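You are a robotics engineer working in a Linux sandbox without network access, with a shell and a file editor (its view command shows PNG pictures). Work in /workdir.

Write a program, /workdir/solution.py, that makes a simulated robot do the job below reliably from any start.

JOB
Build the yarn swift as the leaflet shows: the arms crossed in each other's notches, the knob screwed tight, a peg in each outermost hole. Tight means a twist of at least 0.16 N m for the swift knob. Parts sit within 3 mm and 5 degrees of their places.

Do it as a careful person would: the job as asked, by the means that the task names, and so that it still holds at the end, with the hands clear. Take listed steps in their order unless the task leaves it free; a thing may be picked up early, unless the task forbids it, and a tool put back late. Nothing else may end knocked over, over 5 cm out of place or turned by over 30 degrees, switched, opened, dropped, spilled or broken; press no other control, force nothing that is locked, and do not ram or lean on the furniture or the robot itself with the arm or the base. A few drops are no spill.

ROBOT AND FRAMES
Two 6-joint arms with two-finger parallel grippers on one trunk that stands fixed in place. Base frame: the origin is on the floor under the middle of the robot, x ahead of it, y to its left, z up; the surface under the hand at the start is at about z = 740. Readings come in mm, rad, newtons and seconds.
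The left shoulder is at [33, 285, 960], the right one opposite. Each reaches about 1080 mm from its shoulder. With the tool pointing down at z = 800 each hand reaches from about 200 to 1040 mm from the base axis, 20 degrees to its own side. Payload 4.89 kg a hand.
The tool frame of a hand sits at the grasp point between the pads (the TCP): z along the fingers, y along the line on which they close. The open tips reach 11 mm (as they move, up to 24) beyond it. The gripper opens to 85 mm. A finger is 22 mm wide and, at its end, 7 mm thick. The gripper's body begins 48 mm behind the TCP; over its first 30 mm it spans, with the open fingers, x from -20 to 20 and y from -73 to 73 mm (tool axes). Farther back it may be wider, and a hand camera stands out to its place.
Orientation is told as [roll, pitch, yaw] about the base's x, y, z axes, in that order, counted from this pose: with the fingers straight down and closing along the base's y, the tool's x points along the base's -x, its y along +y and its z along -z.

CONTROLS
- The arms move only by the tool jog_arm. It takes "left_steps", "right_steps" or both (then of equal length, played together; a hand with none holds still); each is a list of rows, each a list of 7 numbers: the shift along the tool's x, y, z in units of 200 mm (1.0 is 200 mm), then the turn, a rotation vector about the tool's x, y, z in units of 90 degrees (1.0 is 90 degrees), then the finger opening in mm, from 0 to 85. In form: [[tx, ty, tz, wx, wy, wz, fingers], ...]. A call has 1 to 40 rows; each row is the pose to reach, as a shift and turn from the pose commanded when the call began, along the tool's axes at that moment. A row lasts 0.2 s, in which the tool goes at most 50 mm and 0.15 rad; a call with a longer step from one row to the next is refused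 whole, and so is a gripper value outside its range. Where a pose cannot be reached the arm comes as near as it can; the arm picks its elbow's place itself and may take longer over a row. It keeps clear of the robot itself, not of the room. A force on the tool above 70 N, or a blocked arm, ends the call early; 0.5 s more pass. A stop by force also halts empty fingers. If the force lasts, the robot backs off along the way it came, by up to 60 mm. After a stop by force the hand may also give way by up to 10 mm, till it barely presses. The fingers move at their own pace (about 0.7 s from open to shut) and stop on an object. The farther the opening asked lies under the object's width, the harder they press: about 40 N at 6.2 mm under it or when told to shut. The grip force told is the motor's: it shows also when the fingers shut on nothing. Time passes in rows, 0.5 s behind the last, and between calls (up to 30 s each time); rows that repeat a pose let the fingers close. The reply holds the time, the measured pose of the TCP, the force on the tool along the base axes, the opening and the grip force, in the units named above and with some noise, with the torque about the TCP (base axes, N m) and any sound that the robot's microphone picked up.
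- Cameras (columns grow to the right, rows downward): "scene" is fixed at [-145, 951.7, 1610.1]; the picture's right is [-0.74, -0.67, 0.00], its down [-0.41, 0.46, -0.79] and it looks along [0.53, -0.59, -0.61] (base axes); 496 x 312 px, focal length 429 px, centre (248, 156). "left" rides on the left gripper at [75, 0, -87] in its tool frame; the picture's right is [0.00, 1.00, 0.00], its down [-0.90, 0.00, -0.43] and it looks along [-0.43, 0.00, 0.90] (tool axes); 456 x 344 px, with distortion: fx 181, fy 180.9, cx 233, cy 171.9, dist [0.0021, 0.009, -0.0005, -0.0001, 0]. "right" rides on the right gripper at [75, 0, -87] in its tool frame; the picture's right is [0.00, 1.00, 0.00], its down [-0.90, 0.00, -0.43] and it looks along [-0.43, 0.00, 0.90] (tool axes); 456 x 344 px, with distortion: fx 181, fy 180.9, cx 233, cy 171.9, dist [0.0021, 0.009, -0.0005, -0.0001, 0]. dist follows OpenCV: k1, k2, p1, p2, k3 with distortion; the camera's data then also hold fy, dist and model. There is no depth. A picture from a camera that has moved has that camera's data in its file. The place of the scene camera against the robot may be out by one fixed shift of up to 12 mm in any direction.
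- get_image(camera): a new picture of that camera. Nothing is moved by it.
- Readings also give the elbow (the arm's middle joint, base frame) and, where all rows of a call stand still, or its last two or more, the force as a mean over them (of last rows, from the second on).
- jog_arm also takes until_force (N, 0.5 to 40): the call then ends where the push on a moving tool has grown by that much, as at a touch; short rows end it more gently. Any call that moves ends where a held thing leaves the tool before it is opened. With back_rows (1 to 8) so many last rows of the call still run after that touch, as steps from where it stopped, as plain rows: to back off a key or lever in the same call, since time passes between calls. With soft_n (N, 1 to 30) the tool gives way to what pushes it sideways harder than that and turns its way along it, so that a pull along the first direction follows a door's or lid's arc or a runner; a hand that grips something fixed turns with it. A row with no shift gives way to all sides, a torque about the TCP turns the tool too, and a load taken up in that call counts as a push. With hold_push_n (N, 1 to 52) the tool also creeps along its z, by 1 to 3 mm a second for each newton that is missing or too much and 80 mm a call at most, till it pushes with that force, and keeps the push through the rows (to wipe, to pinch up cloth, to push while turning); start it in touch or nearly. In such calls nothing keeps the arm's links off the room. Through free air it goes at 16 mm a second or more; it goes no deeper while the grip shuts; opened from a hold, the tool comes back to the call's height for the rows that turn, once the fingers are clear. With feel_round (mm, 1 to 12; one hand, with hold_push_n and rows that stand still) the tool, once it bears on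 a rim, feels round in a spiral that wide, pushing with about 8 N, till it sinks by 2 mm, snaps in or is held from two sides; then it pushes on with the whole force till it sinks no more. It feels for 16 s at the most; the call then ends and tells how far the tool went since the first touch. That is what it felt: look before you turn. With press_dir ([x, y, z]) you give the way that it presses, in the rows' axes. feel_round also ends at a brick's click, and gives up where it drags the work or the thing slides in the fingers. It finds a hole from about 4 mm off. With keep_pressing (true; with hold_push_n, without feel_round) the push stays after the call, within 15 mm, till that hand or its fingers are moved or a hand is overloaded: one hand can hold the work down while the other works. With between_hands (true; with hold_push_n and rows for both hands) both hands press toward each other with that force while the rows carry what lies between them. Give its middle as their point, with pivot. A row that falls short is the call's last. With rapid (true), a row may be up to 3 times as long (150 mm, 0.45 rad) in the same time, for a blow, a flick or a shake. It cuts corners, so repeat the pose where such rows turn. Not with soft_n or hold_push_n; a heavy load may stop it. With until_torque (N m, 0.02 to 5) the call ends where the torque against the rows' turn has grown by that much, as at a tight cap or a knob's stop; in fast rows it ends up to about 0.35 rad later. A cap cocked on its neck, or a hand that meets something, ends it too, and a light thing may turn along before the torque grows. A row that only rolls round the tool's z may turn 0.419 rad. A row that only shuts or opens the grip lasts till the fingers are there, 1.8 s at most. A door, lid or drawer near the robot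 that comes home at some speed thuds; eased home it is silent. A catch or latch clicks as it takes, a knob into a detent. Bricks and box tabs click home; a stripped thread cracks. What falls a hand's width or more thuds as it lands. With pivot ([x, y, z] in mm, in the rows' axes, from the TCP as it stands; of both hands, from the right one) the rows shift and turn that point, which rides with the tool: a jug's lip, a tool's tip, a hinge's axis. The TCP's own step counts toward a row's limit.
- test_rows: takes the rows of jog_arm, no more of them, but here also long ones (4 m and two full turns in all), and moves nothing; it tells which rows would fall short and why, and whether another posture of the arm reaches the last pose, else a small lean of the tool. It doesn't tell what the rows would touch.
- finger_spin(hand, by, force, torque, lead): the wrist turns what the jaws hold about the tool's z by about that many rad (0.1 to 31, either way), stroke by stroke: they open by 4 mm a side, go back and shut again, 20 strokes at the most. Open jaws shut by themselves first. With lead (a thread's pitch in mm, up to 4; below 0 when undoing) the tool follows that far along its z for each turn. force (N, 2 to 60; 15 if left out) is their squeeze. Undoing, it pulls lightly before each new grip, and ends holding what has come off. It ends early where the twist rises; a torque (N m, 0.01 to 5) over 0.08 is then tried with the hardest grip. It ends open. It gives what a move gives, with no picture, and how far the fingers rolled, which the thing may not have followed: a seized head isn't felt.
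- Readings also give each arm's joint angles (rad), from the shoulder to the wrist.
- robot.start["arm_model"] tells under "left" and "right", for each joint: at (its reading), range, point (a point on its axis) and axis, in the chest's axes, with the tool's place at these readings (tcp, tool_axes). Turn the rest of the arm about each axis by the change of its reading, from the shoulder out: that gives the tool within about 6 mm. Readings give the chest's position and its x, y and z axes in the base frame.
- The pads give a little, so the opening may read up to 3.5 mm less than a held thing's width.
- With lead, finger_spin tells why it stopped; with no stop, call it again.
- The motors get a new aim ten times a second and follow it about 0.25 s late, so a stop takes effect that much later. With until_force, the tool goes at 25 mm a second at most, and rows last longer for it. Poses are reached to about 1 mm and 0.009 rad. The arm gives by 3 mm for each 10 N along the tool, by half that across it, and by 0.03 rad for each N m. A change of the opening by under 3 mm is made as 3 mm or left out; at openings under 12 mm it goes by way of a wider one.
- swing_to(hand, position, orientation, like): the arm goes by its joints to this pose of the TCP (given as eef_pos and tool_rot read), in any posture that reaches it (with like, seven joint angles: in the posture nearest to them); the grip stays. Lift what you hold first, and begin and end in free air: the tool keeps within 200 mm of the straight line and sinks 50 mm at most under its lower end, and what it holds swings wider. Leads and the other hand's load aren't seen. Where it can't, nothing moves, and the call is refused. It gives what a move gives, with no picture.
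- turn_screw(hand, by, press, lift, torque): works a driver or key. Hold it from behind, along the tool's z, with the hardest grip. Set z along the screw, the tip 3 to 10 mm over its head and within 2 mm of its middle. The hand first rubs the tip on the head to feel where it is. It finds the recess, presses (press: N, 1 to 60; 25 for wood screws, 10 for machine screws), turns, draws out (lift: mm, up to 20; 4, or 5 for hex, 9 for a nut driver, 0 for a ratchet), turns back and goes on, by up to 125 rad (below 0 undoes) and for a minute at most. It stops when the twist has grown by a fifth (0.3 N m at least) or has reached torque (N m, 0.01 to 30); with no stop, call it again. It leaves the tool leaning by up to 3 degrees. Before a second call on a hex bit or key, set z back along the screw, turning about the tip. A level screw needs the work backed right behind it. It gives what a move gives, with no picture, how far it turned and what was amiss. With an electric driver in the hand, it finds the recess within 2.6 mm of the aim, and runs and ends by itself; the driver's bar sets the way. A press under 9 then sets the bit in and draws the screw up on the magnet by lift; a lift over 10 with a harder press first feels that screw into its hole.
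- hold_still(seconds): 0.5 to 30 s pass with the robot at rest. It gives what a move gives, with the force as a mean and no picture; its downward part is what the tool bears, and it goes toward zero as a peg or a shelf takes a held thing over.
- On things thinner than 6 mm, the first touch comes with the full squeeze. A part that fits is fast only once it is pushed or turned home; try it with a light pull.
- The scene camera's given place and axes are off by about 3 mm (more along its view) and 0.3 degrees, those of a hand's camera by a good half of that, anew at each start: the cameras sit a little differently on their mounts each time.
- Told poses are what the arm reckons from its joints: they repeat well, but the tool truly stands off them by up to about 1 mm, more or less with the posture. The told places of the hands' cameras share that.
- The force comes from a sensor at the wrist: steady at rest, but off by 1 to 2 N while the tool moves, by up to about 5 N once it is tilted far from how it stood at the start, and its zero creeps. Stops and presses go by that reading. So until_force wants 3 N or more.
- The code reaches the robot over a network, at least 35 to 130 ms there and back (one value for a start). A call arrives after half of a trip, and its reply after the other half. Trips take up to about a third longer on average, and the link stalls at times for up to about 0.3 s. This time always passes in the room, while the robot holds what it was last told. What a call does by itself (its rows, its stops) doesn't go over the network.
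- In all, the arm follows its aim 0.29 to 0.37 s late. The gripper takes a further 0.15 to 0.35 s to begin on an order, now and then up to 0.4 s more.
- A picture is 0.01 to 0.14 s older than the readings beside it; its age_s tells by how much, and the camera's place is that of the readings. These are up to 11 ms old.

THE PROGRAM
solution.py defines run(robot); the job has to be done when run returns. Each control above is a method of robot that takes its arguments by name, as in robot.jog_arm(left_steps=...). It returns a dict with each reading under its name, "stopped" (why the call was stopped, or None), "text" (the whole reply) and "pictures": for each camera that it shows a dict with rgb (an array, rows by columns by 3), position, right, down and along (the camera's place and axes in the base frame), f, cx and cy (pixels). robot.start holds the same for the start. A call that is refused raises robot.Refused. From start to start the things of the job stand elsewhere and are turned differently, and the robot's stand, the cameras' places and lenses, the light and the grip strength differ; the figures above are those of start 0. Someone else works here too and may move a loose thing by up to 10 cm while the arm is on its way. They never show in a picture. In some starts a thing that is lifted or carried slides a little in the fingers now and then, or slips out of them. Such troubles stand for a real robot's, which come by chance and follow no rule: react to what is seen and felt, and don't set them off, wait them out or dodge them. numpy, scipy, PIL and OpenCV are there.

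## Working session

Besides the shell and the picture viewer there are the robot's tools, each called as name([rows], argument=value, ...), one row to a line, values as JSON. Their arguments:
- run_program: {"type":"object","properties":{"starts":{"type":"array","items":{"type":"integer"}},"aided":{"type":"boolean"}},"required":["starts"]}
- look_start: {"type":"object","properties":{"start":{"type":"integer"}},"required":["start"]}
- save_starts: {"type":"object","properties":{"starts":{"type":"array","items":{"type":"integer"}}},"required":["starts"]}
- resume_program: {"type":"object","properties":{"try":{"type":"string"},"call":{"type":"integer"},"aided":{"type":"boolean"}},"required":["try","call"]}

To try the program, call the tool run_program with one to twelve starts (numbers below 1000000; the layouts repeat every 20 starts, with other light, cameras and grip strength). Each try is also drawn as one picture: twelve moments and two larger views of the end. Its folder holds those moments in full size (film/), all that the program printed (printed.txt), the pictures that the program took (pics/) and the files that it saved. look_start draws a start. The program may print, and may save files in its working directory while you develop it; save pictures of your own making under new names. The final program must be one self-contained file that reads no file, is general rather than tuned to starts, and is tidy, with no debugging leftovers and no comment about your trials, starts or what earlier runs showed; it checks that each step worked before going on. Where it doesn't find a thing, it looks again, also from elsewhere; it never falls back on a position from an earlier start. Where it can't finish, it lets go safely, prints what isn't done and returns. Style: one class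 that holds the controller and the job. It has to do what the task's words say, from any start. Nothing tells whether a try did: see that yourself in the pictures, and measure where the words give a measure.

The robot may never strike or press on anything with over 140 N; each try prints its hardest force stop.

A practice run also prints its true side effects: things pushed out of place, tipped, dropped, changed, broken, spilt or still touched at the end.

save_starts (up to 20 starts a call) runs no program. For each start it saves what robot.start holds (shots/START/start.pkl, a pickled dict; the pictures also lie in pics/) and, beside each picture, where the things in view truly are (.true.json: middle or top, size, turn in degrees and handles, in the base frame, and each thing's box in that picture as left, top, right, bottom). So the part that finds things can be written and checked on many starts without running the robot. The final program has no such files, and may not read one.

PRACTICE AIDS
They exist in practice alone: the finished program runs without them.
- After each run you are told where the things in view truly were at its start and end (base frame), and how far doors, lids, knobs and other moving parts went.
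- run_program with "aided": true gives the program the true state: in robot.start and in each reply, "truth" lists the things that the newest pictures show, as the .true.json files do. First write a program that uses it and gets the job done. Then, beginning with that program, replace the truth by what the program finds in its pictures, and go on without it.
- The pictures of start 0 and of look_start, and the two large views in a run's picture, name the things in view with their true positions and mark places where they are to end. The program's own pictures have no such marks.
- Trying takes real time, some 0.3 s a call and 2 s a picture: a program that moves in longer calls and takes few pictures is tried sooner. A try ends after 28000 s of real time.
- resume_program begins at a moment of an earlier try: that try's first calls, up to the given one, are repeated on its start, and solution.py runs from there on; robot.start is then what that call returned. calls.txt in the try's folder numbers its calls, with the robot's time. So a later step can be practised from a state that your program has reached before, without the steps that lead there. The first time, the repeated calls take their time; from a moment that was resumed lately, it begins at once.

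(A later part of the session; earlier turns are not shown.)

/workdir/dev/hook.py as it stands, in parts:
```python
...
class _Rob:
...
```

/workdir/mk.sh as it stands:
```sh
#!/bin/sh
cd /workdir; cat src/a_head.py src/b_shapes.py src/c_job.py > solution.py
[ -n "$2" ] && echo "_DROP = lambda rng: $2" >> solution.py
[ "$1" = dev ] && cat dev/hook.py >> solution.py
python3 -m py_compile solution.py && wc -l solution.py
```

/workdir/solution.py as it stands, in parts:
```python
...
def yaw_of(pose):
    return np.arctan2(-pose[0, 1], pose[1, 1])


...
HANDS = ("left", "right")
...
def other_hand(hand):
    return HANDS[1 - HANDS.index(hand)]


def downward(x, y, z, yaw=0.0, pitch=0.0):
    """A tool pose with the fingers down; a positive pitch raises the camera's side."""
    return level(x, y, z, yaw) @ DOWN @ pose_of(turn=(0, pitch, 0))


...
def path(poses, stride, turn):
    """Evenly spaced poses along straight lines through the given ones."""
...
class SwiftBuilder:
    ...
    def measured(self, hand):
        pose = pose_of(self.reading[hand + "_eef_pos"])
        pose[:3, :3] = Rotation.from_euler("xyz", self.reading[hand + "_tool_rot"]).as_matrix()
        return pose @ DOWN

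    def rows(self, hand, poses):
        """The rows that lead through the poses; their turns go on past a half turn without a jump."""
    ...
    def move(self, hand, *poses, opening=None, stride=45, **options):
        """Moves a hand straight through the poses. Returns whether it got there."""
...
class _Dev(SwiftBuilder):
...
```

```bash
cd /workdir; grep -n -A14 -- '-- peg 0' runs/025_start116/log.txt | cut -c1-260 | head -50; cat dev/tv.py; python3 dev/t_acc.py
```

```text
114:-- peg 0 t 613.8 call 396
115-turn cross 0.0 -857 -857
116-v77rc401 block measured [ 614.8 -262.3  740. ] 0.99
117-v78rc404 block measured [ 614.6 -261.8  740. ] 0.99
118-SETBACK peg 0 the right hand has no clear way
119:-- peg 0 t 626.6 call 433
120-v79lc444 v80lc448 v81lc452 v82lc453 foot seen [419.9 167.9] 1.0
121-upper seen [ 0.3  0.7 -0.1] 0.4 0.89
122-shares [0. 0. 0.] shares [0. 0. 0.] shares [0. 0. 0.] shares [0. 0.] pegs counted 0
123-turn cross 0.0 -857 -857
124-v83rc460 block measured [ 615.  -262.5  740. ] 0.99
125-v84rc463 block measured [ 615.  -262.4  740. ] 0.99
126-v85rc471 peg 0 in hand [-0.3 -0.1 -0.5] 0.95 [-0.6 -0.3 -0.6] [0.5 0.1] 0.97
127-foot seen [419.7 167.8] 1.0
128-upper seen [ 0.1  0.5 -0.1] -0.6 0.96
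129-correction [ 1.   1.1 -1.3]
130-short -0.2 [-0.4, 0.2, 0.9] False
131-v86rc474 in hole [0.4 0.5 0.8] 0.98
132-v87rc479 foot seen [419.3 167.7] 1.0
133-upper seen [ 0.4  0.6 -0. ] 0.2 0.91
import sys,pickle,glob,numpy as np,cv2
exec(open('/workdir/src/a_head.py').read())
import os
exec(open('/workdir/src/b_shapes.py').read()); exec(open('/workdir/src/c_job.py').read())
def toolpose(st,h):
    P=np.eye(4); P[:3,:3]=Rotation.from_euler('xyz',st[h+'_tool_rot']).as_matrix(); P[:3,3]=st[h+'_eef_pos']; return P@DOWN
def loadv(f):
    d=pickle.load(open(f,'rb')); pic=d['pic']; st=d['st']; C=camera_pose(pic)
    h=min(('left','right'),key=lambda h:np.linalg.norm(C[:3,3]-st[h+'_eef_pos']))
    T=toolpose(st,h); v=make_view(pic,T,inverse(T)@C,st[h+'_opening']); v.truth=d['truth']; v.hand=h; v.raw=pic['rgb']; return v
def overlay(v,items,S=4,box=None,edges=True):
    im=cv2.resize(v.raw,None,fx=S,fy=S,interpolation=cv2.INTER_CUBIC); allp=[]
    for shape,pose in items:
        e=find_edges(v,shape,pose,2); pts,px,n=outline(v,shape,pose); allp.append(px)
        for p,q,w in zip(px,e.pixels,e.weight):
            cv2.circle(im,tuple(np.round((p+.5)*S-.5).astype(int).tolist()),1,(255,0,0),-1)
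            if edges and w>.3: cv2.circle(im,tuple(np.round((q+.5)*S-.5).astype(int).tolist()),1,(0,255,0),-1)
    if box:
        c=(np.vstack(allp).min(0)+np.vstack(allp).max(0))/2*S if len(np.vstack(allp)) else np.array([900,700])
        im=cv2.getRectSubPix(im,(box,box),(float(round(c[0])),float(round(c[1]))))
    return im
def sheet(ims,cols,f='/workdir/dev/a.png'):
    ims=list(ims)
    while len(ims)%cols: ims.append(ims[0]*0)
    cv2.imwrite(f,np.vstack([np.hstack(ims[i:i+cols]) for i in range(0,len(ims),cols)])[...,::-1])
def loadr(f,mount=None):
    d=pickle.load(open(f,'rb')); pic=dict(d['pic']); pic['rgb']=cv2.imdecode(pic['rgb'],1)
    v=make_view(pic,d['tool'],d['mount'] if mount is None else mount,d['opening']); v.truth=d['truth']; v.hand=d['hand']; v.raw=pic['rgb']; v.d=Record(**d); return v
def loadp(f,told,mount):
    d=pickle.load(open(f,'rb')); pic=d['pic']; st=d['st']; C=camera_pose(pic)
    h=min(('left','right'),key=lambda h:np.linalg.norm(C[:3,3]-st[h+'_eef_pos']))
    v=make_view(pic,C@inverse(told),mount,st[h+'_opening']); v.truth=d['truth']; v.hand=h; v.raw=pic['rgb']; return v
025_start62 washer turns -0.6 0.6 r 197.0
   
    (np.float64(22.1), 'vert', (90, 0), np.float64(-0.6), 90)
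    (np.float64(21.8), 'vert', (-90, 0), np.float64(0.6), -90)
    (np.float64(20.7), 'vert', (-90, 0.25), np.float64(-0.6), -90)
    (np.float64(19.0), 'vert', (-90, 0.45), np.float64(-0.6), -90)
   
    (np.float64(22.1), 'axial', (90, 0), np.float64(-0.6), 90)
    (np.float64(21.8), 'axial', (-90, 0), np.float64(0.6), -90)
    (np.float64(20.7), 'axial', (-90, 0.25), np.float64(-0.6), -90)
    (np.float64(19.0), 'axial', (-90, 0.45), np.float64(-0.6), -90)
025_start66 washer turns -1.1 1.1 r 55.0
   
    (np.float64(4.5), 'vert', (-75, 0.25), np.float64(0.3), -75)
    (np.float64(4.1), 'vert', (-75, 0), np.float64(0.3), -75)
    (np.float64(4.1), 'vert', (105, 0), np.float64(0.3), 105)
    (np.float64(1.2), 'vert', (-60, 0.25), np.float64(0.4), -60)
   
    (np.float64(4.5), 'axial', (-75, 0.25), np.float64(0.3), -75)
    (np.float64(4.1), 'axial', (-75, 0), np.float64(0.3), -75)
    (np.float64(4.1), 'axial', (105, 0), np.float64(0.3), 105)
    (np.float64(1.2), 'axial', (-60, 0.25), np.float64(0.4), -60)
025_start114 washer turns -1.1 1.1 r 46.0
   
    (np.float64(0.4), 'vert', (-75, 0.45), np.float64(-0.9), -75)
    (np.float64(0.2), 'vert', (-90, 0.45), np.float64(-1.1), -90)
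    (np.float64(0.0), 'vert', (-105, 0.8), np.float64(1.1), -105)
    (np.float64(0.0), 'vert', (-105, 1.0), np.float64(1.1), -105)
   
    (np.float64(0.4), 'axial', (-75, 0.45), np.float64(-0.9), -75)
    (np.float64(0.2), 'axial', (-90, 0.45), np.float64(-1.1), -90)
    (np.float64(0.0), 'axial', (-105, 0.8), np.float64(1.1), -105)
    (np.float64(0.0), 'axial', (-105, 1.0), np.float64(1.1), -105)
025_start113 knob turns -1.1 1.1 r 102.0
   
    (np.float64(9.4), 'vert', (0, -0.45), np.float64(0.8), 157)
    (np.float64(8.0), 'vert', (3, 0.4), np.float64(0.8), -23)
    (np.float64(2.7), 'vert', (0, 0), 0.0, 157)
    (np.float64(2.7), 'vert', (3, 0), 0.0, -23)
   
    (np.float64(9.4), 'axial', (0, -0.45), np.float64(0.8), 157)
    (np.float64(8.0), 'axial', (3, 0.4), np.float64(0.8), -23)
    (np.float64(2.7), 'axial', (0, 0), 0.0, 157)
    (np.float64(2.7), 'axial', (3, 0), 0.0, -23)
025_start67 peg 1 turns -0.4 0.6 r 93.0
   
    (np.float64(11.7), 'vert', (88, 0, 1.0, 0.4), np.float64(-0.4), 154)
    (np.float64(10.5), 'vert', (88, 0, 0.8, 0.4), np.float64(-0.4), 154)
    (np.float64(7.2), 'vert', (88, 3, -0.45, 0.4), np.float64(-0.4), -26)
    (np.float64(7.1), 'vert', (88, 0, 0.4, 0.4), np.float64(-0.4), 154)
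   
    (np.float64(11.7), 'axial', (88, 0, 1.0, 0.4), np.float64(-0.4), 154)
    (np.float64(10.5), 'axial', (88, 0, 0.8, 0.4), np.float64(-0.4), 154)
    (np.float64(7.2), 'axial', (88, 3, -0.45, 0.4), np.float64(-0.4), -26)
    (np.float64(7.1), 'axial', (88, 0, 0.4, 0.4), np.float64(-0.4), 154)
025_start115 peg 1 turns -0.3 0.5 r 84.0
   
    (np.float64(14.1), 'vert', (88, 0, 1.0, -0.4), np.float64(-0.3), 78)
    (np.float64(12.6), 'vert', (88, 0, 0.8, -0.4), np.float64(-0.3), 78)
    (np.float64(10.6), 'vert', (88, 0, 1.0, 0), np.float64(-0.2), 101)
    (np.float64(9.9), 'vert', (88, 0, 0.4, -0.4), np.float64(-0.3), 78)
   
    (np.float64(14.1), 'axial', (88, 0, 1.0, -0.4), np.float64(-0.3), 78)
    (np.float64(12.6), 'axial', (88, 0, 0.8, -0.4), np.float64(-0.3), 78)
    (np.float64(10.6), 'axial', (88, 0, 1.0, 0), np.float64(-0.1), 101)
    (np.float64(9.9), 'axial', (88, 0, 0.4, -0.4), np.float64(-0.3), 78)
025_start79 peg 1 turns -1.1 1.1 r 237.0
   
    (np.float64(15.8), 'vert', (88, 0, 1.0, -0.4), np.float64(1.1), 150)
    (np.float64(14.9), 'vert', (88, 3, 0.4, -0.4), np.float64(-0.2), -30)
    (np.float64(14.8), 'vert', (88, 0, -0.45, -0.4), np.float64(-0.2), 150)
    (np.float64(14.5), 'vert', (88, 0, 0, -0.4), np.float64(-0.3), 150)
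   
    (np.float64(15.8), 'axial', (88, 0, 1.0, -0.4), np.float64(1.1), 150)
    (np.float64(14.9), 'axial', (88, 3, 0.4, -0.4), np.float64(-0.2), -30)
    (np.float64(14.8), 'axial', (88, 0, -0.45, -0.4), np.float64(-0.2), 150)
    (np.float64(14.5), 'axial', (88, 0, 0, -0.4), np.float64(-0.3), 150)
```

```bash
cd /workdir; sed -n 395,470p runs/025_start116/calls.txt | cut -c1-330
```

```text
395 613.8 s get_image
396 613.9 s get_image
397 614.0 s test_rows
398 614.2 s test_rows
399 614.3 s test_rows
400 617.8 s jog_arm
401 617.8 s get_image
402 618.1 s test_rows
403 619.3 s jog_arm
404 619.4 s get_image
405 620.5 s jog_arm
406 623.9 s jog_arm
407 625.2 s jog_arm
408 626.6 s jog_arm
409 626.7 s test_rows
410 627.2 s test_rows
411 627.3 s test_rows
412 627.4 s test_rows
413 627.5 s test_rows
414 627.6 s test_rows
415 627.7 s test_rows
416 627.8 s test_rows
417 627.9 s test_rows
418 628.0 s test_rows
419 628.1 s test_rows
420 628.2 s test_rows
421 628.3 s test_rows
422 628.4 s test_rows
423 628.5 s test_rows
424 628.6 s test_rows
425 628.7 s test_rows
426 628.8 s test_rows
427 628.9 s test_rows
428 629.0 s test_rows
429 629.1 s test_rows
430 629.2 s test_rows
431 629.5 s test_rows
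432 629.5 s test_rows
433 629.6 s test_rows
434 629.7 s test_rows
435 630.8 s jog_arm
436 633.0 s jog_arm
437 634.3 s jog_arm
438 635.6 s jog_arm
439 635.6 s test_rows
440 639.7 s jog_arm
441 639.7 s test_rows
442 639.8 s test_rows
443 643.1 s jog_arm
444 643.1 s get_image
445 643.2 s test_rows
446 643.3 s test_rows
447 648.3 s jog_arm
448 648.4 s get_image
449 648.4 s test_rows
450 648.5 s test_rows
451 651.6 s jog_arm
452 651.6 s get_image
453 651.7 s get_image
454 651.8 s test_rows
455 655.1 s jog_arm
456 655.1 s test_rows
457 655.4 s test_rows
458 655.4 s test_rows
459 658.7 s jog_arm
460 658.7 s get_image
461 658.9 s test_rows
462 660.2 s jog_arm
463 660.2 s get_image
464 661.3 s jog_arm
465 664.8 s jog_arm
466 666.2 s jog_arm
467 667.7 s jog_arm
468 667.8 s test_rows
469 668.4 s test_rows
470 673.4 s jog_arm
```

```bash
cd /workdir; sed -n 385,396p runs/025_start116/calls.txt | cut -c1-100; ls runs/025_start116/s*.pkl; cp solution.py dev/sol_025.py; ./mk.sh dev '{"until": "peg 1"}'; python3 - <<'E'
import pickle
s=open('/workdir/runs/025_start116/s396_peg0.pkl','rb').read()
open('/workdir/solution.py','a').write(f'''
_STATE={s!r}
def _f(self, hand, poses):
    steps = path([self.aim[hand], *poses], 300, 0.9)
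    t=self.robot.test_rows(**self.rows(hand, steps))["text"]
    print('FOL', [(np.round(p[:3,3]).tolist(), round(yaw_of(p),2)) for p in steps], t[:300] if "fall short" in t else 'ok')
    return "fall short" not in t
_Dev.follows=_f
''')
E
```

```text
385 496.4 s jog_arm
386 537.4 s finger_spin
387 538.5 s jog_arm
388 580.4 s finger_spin
389 581.5 s jog_arm
390 609.9 s finger_spin
391 611.4 s jog_arm
392 612.6 s jog_arm
393 612.7 s test_rows
394 613.8 s jog_arm
395 613.8 s get_image
396 613.9 s get_image
runs/025_start116/s000_foot.pkl
runs/025_start116/s066_bush.pkl
runs/025_start116/s082_bush.pkl
runs/025_start116/s129_lower.pkl
runs/025_start116/s155_upper.pkl
runs/025_start116/s180_washer.pkl
runs/025_start116/s197_washer.pkl
runs/025_start116/s269_knob.pkl
runs/025_start116/s284_knob.pkl
runs/025_start116/s334_knob.pkl
runs/025_start116/s378_tightening.pkl
runs/025_start116/s396_peg0.pkl
runs/025_start116/s433_peg0.pkl
runs/025_start116/s479_peg1.pkl
runs/025_start116/s494_peg1.pkl
runs/025_start116/s549_peg1.pkl
runs/025_start116/s603_peg1.pkl
runs/025_start116/s657_peg1.pkl
runs/025_start116/s711_peg1.pkl
runs/025_start116/s765_peg1.pkl
runs/025_start116/s819_peg1.pkl
1462 solution.py
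```

resume_program(try="runs/025_start116", call=394, aided=true)

```text
start 116: the program crashed; ended at 614 s after 0 calls; force stops 0; side effects: none; picture: runs/026_start116/film.png
truly, at the start (base frame, mm): swift foot middle [420.0, 168.0, 786.0], turned 106.0 degrees; bearing bush middle [570.0, 122.0, 746.0], turned 21.0 degrees; swift arm middle [628.0, 330.0, 749.0], turned 6.0 degrees; swift arm middle [582.0, 458.0, 749.0], turned -8.0 degrees; brass washer middle [416.0, -208.0, 758.0], turned -105.0 degrees; yarn peg middle [606.0, -195.0, 799.0], turned -83.0 degrees; yarn peg middle [611.0, -240.0, 799.0], turned -83.0 degrees; yarn peg middle [617.0, -284.0, 799.0], turned -83.0 degrees; yarn peg middle [623.0, -329.0, 799.0], turned -83.0 degrees; swift knob middle [563.0, -130.0, 754.0], turned 130.0 degrees; yarn peg block middle [614.0, -262.0, 751.0], turned -83.0 degrees; fittings board middle [416.0, -208.0, 748.0], turned -105.0 degrees; leaflet middle [817.0, 2.0, 873.0], turned -93.0 degrees
truly, at the end (base frame, mm): swift foot middle [420.0, 168.0, 786.0], turned 106.0 degrees; bearing bush middle [420.0, 168.0, 791.0], turned 45.0 degrees; swift arm middle [420.0, 169.0, 806.0], turned 44.0 degrees; swift arm middle [420.0, 169.0, 806.0], turned -48.0 degrees; brass washer middle [419.0, 168.0, 817.0], turned -129.0 degrees; swift knob middle [420.0, 168.0, 835.0], turned -163.0 degrees; fittings board middle [416.0, -208.0, 748.0], turned -105.0 degrees; leaflet middle [817.0, 2.0, 873.0], turned -93.0 degrees
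Traceback (most recent call last):
  File "solution.py", line 1455, in run
    r = _Rob(robot); r.b = b = _Dev(r)
  File "solution.py", line 1434, in __init__
    self.rng = np.random.default_rng(int(abs(r.start['pictures']['left']['rgb'][::7, ::7].astype(int).sum())))
                                             ~~~~~~~~~~~~~~~~~~~^^^^^^^^
KeyError: 'left'
```

```bash
cd /workdir; python3 - <<'E'
s=open('dev/hook.py').read()
s=s.replace("self.rng = np.random.default_rng(int(abs(r.start['pictures']['left']['rgb'][::7, ::7].astype(int).sum())))","self.rng = np.random.default_rng(int(abs(r.start['pictures']['left']['rgb'][::7, ::7].astype(int).sum())) if 'left' in (r.start.get('pictures') or {}) else 0)")
s=s.replace("""        r = _Rob(robot); r.b = b = _Dev(r)
        if globals().get('_STATE'):
            vars(b).update(_pk.loads(_STATE)); b.aim = {h: b.measured(h) for h in HANDS}
""","""        r = _Rob(robot)
        if globals().get('_STATE'):
            b = _Dev.__new__(_Dev); vars(b).update(_pk.loads(_STATE)); b.robot, b.reading = r, r.start
            b.aim = {h: b.measured(h) for h in HANDS}
        else: b = _Dev(r)
        r.b = b
""")
open('dev/hook.py','w').write(s)
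E
cat > dev/state.sh <<'E'
#!/bin/sh
python3 -c "
s=open('$1','rb').read()
open('/workdir/solution.py','a').write(f'\n_STATE={s!r}\n')"
E
chmod +x dev/state.sh
./mk.sh dev '{"until": "peg 1"}'; dev/state.sh runs/025_start116/s396_peg0.pkl; cat >> solution.py <<'E'
def _f(self, hand, poses):
    steps = path([self.aim[hand], *poses], 300, 0.9)
    t=self.robot.test_rows(**self.rows(hand, steps))["text"]
    print('FOL', [(np.round(p[:3,3]).tolist(), round(yaw_of(p),2)) for p in steps], t[:300] if "fall short" in t else 'ok')
    return "fall short" not in t
_Dev.follows=_f
E
```

```text
1465 solution.py
```

resume_program(try="runs/025_start116", call=394, aided=true)

```text
start 116: the program ran to its end; ended at 659 s after 240 calls; force stops 0; side effects: none; picture: runs/027_start116/film.png
truly, at the start (base frame, mm): swift foot middle [420.0, 168.0, 786.0], turned 106.0 degrees; bearing bush middle [570.0, 122.0, 746.0], turned 21.0 degrees; swift arm middle [628.0, 330.0, 749.0], turned 6.0 degrees; swift arm middle [582.0, 458.0, 749.0], turned -8.0 degrees; brass washer middle [416.0, -208.0, 758.0], turned -105.0 degrees; yarn peg middle [606.0, -195.0, 799.0], turned -83.0 degrees; yarn peg middle [611.0, -240.0, 799.0], turned -83.0 degrees; yarn peg middle [617.0, -284.0, 799.0], turned -83.0 degrees; yarn peg middle [623.0, -329.0, 799.0], turned -83.0 degrees; swift knob middle [563.0, -130.0, 754.0], turned 130.0 degrees; yarn peg block middle [614.0, -262.0, 751.0], turned -83.0 degrees; fittings board middle [416.0, -208.0, 748.0], turned -105.0 degrees; leaflet middle [817.0, 2.0, 873.0], turned -93.0 degrees
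truly, at the end (base frame, mm): swift foot middle [420.0, 168.0, 786.0], turned 106.0 degrees; bearing bush middle [420.0, 168.0, 791.0], turned 45.0 degrees; swift arm middle [420.0, 169.0, 806.0], turned 44.0 degrees; swift arm middle [420.0, 169.0, 806.0], turned -48.0 degrees; brass washer middle [419.0, 168.0, 817.0], turned -129.0 degrees; yarn peg middle [313.0, 288.0, 850.0], turned -111.0 degrees; swift knob middle [420.0, 168.0, 835.0], turned -163.0 degrees
peg 0 a place is out of the right hand's reach | peg 0 the right hand has no clear way | peg 0 the right hand has no clear way | peg 0 the right hand has no clear way | peg 0 the right hand has no clear way | peg 0 the right hand has no clear way | peg 0 the right hand has no clear way | peg 0 the right hand has no clear way END t 637.8 7
```

```bash
cd /workdir; sed 's/np.float64//g' runs/027_start116/log.txt | cut -c1-520 | head -30
```

```text
-- peg 0 t 613.8 call 0
FOL [([470.0, 43.0, 927.0], (0.27)), ([520.0, -82.0, 925.0], (-0.52)), ([569.0, -206.0, 924.0], (-1.31)), ([619.0, -331.0, 922.0], (-2.09)), ([619.0, -331.0, 822.0], (-2.09))] ok
turn cross 0.0 -857 -857
FOL [([520.0, -82.0, 925.0], (1.31)), ([619.0, -331.0, 922.0], (1.57)), ([619.0, -331.0, 822.0], (1.57))] ok
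FOL [([420.0, 168.0, 952.0], (1.06)), ([520.0, -82.0, 952.0], (1.31)), ([619.0, -331.0, 952.0], (1.57))] ok
v1rc5 block measured [ 614.7 -262.1  740. ] 0.99
FOL [([623.0, -329.0, 922.0], (1.57)), ([623.0, -329.0, 822.0], (1.57))] ok
v2rc8 block measured [ 614.8 -261.9  740. ] 0.99
FOL [([623.0, -329.0, 898.0], (1.57)), ([520.0, -123.0, 898.0], (1.4)), ([417.0, 82.0, 898.0], (1.22)), ([314.0, 288.0, 898.0], (1.05)), ([314.0, 288.0, 873.0], (1.05))] ok
FOL [([623.0, -329.0, 958.0], (1.57)), ([520.0, -123.0, 958.0], (1.4)), ([417.0, 82.0, 958.0], (1.22)), ([314.0, 288.0, 958.0], (1.05)), ([314.0, 288.0, 898.0], (1.05))] ok
v3rc16 peg 0 in hand [-0.4  0.2  0.1] 0.97 [-0.5  0.2 -0. ] [0.5 0. ] 0.95
foot seen [419.6 167.7] 0.99
upper seen [ 0.   0.4 -0.1] -0.3 0.95
correction [ 0.1  0.  -0.3]
short -1.0 [-0.5, 0.1, 0.9] False
v4rc19 in hole [-0.1  0.3  0.3] 0.98
  !! 21 jog_arm t 637.8 ['right hand out of reach, approached as far as the arm can: row 1 (row 1: the arm would meet the other arm; short by 26.0 mm and 0.0 rad)']
FOL [([314.0, 288.0, 920.0], (1.05)), ([314.0, 288.0, 939.0], (1.05))] right hand would fall short: row 1, 2 (row 1: the arm would meet the other arm; short by 43.0 mm and 0.0 rad; another posture of the arm reaches the last pose)
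FOL [([314.0, 288.0, 920.0], (1.05)), ([314.0, 288.0, 939.0], (1.05))] right hand would fall short: row 1, 2 (row 1: the arm would meet the other arm; short by 43.0 mm and 0.0 rad; another posture of the arm reaches the last pose)
FOL [([314.0, 288.0, 920.0], (1.05)), ([314.0, 288.0, 929.0], (0.52)), ([314.0, 288.0, 939.0], (0.0))] right hand would fall short: row 1, 2, 3 (row 1: the arm would meet the other arm; short by 43.0 mm and 0.0 rad; no clear posture reaches the last pose from here; it does with the tool turned by [0.0, 0.262, 0.0] rad about the base axes)
SETBACK peg 0 a place is out of the right hand's reach
-- peg 0 t 637.8 call 24
FOL [([314.0, 288.0, 1040.0], (1.05)), ([319.0, -11.0, 1040.0], (0.7)), ([325.0, -310.0, 1040.0], (0.35)), ([330.0, -609.0, 1040.0], (0.0))] right hand would fall short: row 1 (row 1: the arm would meet the other arm; short by 163.0 mm and 0.0 rad; another posture of the arm reaches the last pose)
FOL [([314.0, 288.0, 1040.0], (1.05)), ([314.0, 288.0, 1040.0], (0.52)), ([314.0, 288.0, 1040.0], (0.0)), ([319.0, -11.0, 1040.0], (-0.0)), ([325.0, -310.0, 1040.0], (-0.0)), ([330.0, -609.0, 1040.0], (-0.0))] right hand would fall short: row 1, 2, 3 (row 1: the arm would meet the other arm; short by 163.0 mm and 0.0 rad; another posture of the arm reaches the last pose)
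FOL [([314.0, 288.0, 1040.0], (1.05)), ([319.0, -11.0, 1040.0], (1.05)), ([325.0, -310.0, 1040.0], (1.05)), ([330.0, -609.0, 1040.0], (1.05)), ([330.0, -609.0, 1040.0], (0.52)), ([330.0, -609.0, 1040.0], (0.0))] right hand would fall short: row 1 (row 1: the arm would meet the other arm; short by 163.0 mm and 0.0 rad; another posture of the arm reaches the last pose)
FOL [([314.0, 288.0, 1060.0], (1.05)), ([319.0, -11.0, 1060.0], (0.7)), ([325.0, -310.0, 1060.0], (0.35)), ([330.0, -609.0, 1060.0], (0.0)), ([330.0, -609.0, 1040.0], (-0.0))] right hand would fall short: row 1 (row 1: the arm would meet the other arm; short by 183.0 mm and 0.0 rad; another posture of the arm reaches the last pose)
FOL [([314.0, 288.0, 1060.0], (1.05)), ([314.0, 288.0, 1060.0], (0.52)), ([314.0, 288.0, 1060.0], (0.0)), ([319.0, -11.0, 1060.0], (-0.0)), ([325.0, -310.0, 1060.0], (-0.0)), ([330.0, -609.0, 1060.0], (-0.0)), ([330.0, -609.0, 1040.0], (-0.0))] right hand would fall short: row 1, 2, 3 (row 1: the arm would meet the other arm; short by 183.0 mm and 0.0 rad; another posture of the arm reaches the last pose)
FOL [([314.0, 288.0, 1060.0], (1.05)), ([319.0, -11.0, 1060.0], (1.05)), ([325.0, -310.0, 1060.0], (1.05)), ([330.0, -609.0, 1060.0], (1.05)), ([330.0, -609.0, 1060.0], (0.52)), ([330.0, -609.0, 1060.0], (0.0)), ([330.0, -609.0, 1040.0], (-0.0))] right hand would fall short: row 1 (row 1: the arm would meet the other arm; short by 183.0 mm and 0.0 rad; another posture of the arm reaches the last pose)
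FOL [([314.0, 288.0, 1080.0], (1.05)), ([319.0, -11.0, 1080.0], (0.7)), ([325.0, -310.0, 1080.0], (0.35)), ([330.0, -609.0, 1080.0], (0.0)), ([330.0, -609.0, 1040.0], (-0.0))] right hand would fall short: row 1 (row 1: the arm would meet the other arm; short by 203.0 mm and 0.0 rad; another posture of the arm reaches the last pose)
FOL [([314.0, 288.0, 1080.0], (1.05)), ([314.0, 288.0, 1080.0], (0.52)), ([314.0, 288.0, 1080.0], (0.0)), ([319.0, -11.0, 1080.0], (-0.0)), ([325.0, -310.0, 1080.0], (-0.0)), ([330.0, -609.0, 1080.0], (-0.0)), ([330.0, -609.0, 1040.0], (-0.0))] right hand would fall short: row 1, 2, 3 (row 1: the arm would meet the other arm; short by 203.0 mm and 0.0 rad; another posture of the arm reaches the last pose)
```

```bash
cd /workdir; ./mk.sh; cat >> solution.py <<'E'
def run(robot):
    b=SwiftBuilder(robot); out=open('map.txt','w',buffering=1)
    for hand in ('right',):
        o=other_hand(hand); s=1 if o=='left' else -1
        for park,pyaw in (((330,609,1040),0),((150,780,1040),0.8),((-20,800,1040),1.2)):
            b.move(hand,downward(500,-s*200,1000))
            ok=b.move(o,downward(park[0],s*park[1],park[2],s*pyaw))
            print('park',park,ok,b.reading[o+'_elbow'],b.reading[o+'_joint angles'] if o+'_joint angles' in b.reading else [k for k in b.reading],file=out)
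            b.move(hand,downward(480,s*50,1000))
            for yaw in (-1.05,0,1.05,2.1):
                print('yaw',yaw,file=out)
                for x in (440,400,360,320,280,240):
                    line=''
                    for y in (400,350,300,250,200,150,100):
                        steps=path([b.aim[hand],downward(x,s*y,1000,s*yaw)],300,.9)+[downward(x,s*y,z,s*yaw) for z in (960,930,900,870,840)]
                        t=robot.test_rows(**b.rows(hand,steps))['text']
                        line+=' '+('.' if 'fall short' not in t else 'A' if 'other arm' in t else 'T' if 'trunk' in t or 'itself' in t or 'body' in t else 'r')
                        if line[-1]=='r' and x==240: print('   ',t[:200],file=out)
                    print(x,line,file=out)
E
```

```text
1401 solution.py
```

run_program(starts=[0], aided=true)

```text
start 0: the program ran to its end; ended at 48 s after 513 calls; force stops 0; side effects: none; picture: runs/028_start0/film.png
truly, at the start (base frame, mm): 
truly, at the end (base frame, mm):
```

```bash
cd /workdir; cut -c1-200 runs/028_start0/map.txt | awk '!/^    /' ; grep '^    ' runs/028_start0/map.txt | cut -c1-200| sort | uniq -c | sort -rn | head -5
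```

```text
park (330, 609, 1040) True [-30.1, 255.9, 1342.0] [-1.031, -0.456, 0.0, 2.18, 1.724, 1.569, -1.03]
yaw -1.05
440  r . . . . . .
400  r . . . . . .
360  . . . . . . .
320  A A . . . . .
280  A A A A A . .
240  A A A A A . .
yaw 0
440  r . . . . . .
400  r . . . . . .
360  . . . . . . .
320  A A A . . . .
280  A A A A . . .
240  A A A A A . .
yaw 1.05
440  r . . . . . .
400  r . . . . . .
360  . . . . . . .
320  . A A . . . .
280  A A A A . . .
240  A A A A A . .
yaw 2.1
440  r . . . . . .
400  r . . . . . .
360  . . . . . . .
320  A A . . . . .
280  A A A A . . .
240  A A A A . . .
park (150, 780, 1040) True [84.9, 283.9, 1362.2] [-1.7, -0.332, 0.0, 2.107, 1.773, 1.567, -0.902]
yaw -1.05
440  r . . . . . .
400  r . . . . . .
360  A . . . . . .
320  A A A A . . .
280  A A A A . . .
240  A A A A . . .
yaw 0
440  r . . . . . .
400  r . . . . . .
360  A A . . . . .
320  A A A A . . .
280  A A A A . . .
240  A A A A . . .
yaw 1.05
440  r . . . . . .
400  r . . . . . .
360  A . . . . . .
320  A A A A . . .
280  A A A A . . .
240  A A A A . . .
yaw 2.1
440  r . . . . . .
400  r . . . . . .
360  A . . . . . .
320  A A A A . . .
280  A A A A . . .
240  A A A A . . .
park (-20, 800, 1040) True [128.9, 324.0, 1368.2] [-2.131, -0.281, 0.0, 2.073, 1.791, 1.573, -0.929]
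yaw -1.05
440  r . . . . . .
400  r . . . . . .
360  A . . . . . .
320  A A . . . . .
280  A A . . . . .
240  A A A . . . .
yaw 0
440  r . . . . . .
400  r . . . . . .
360  A . . . . . .
320  A A . . . . .
280  A A . . . . .
240  A A A . . . .
yaw 1.05
440  r . . . . . .
400  r . . . . . .
360  A . . . . . .
320  A A . . . . .
280  A A . . . . .
240  A A A . . . .
yaw 2.1
440  r . . . . . .
400  r . . . . . .
360  A . . . . . .
320  A A . . . . .
280  A A . . . . .
240  A A A . . . .
```

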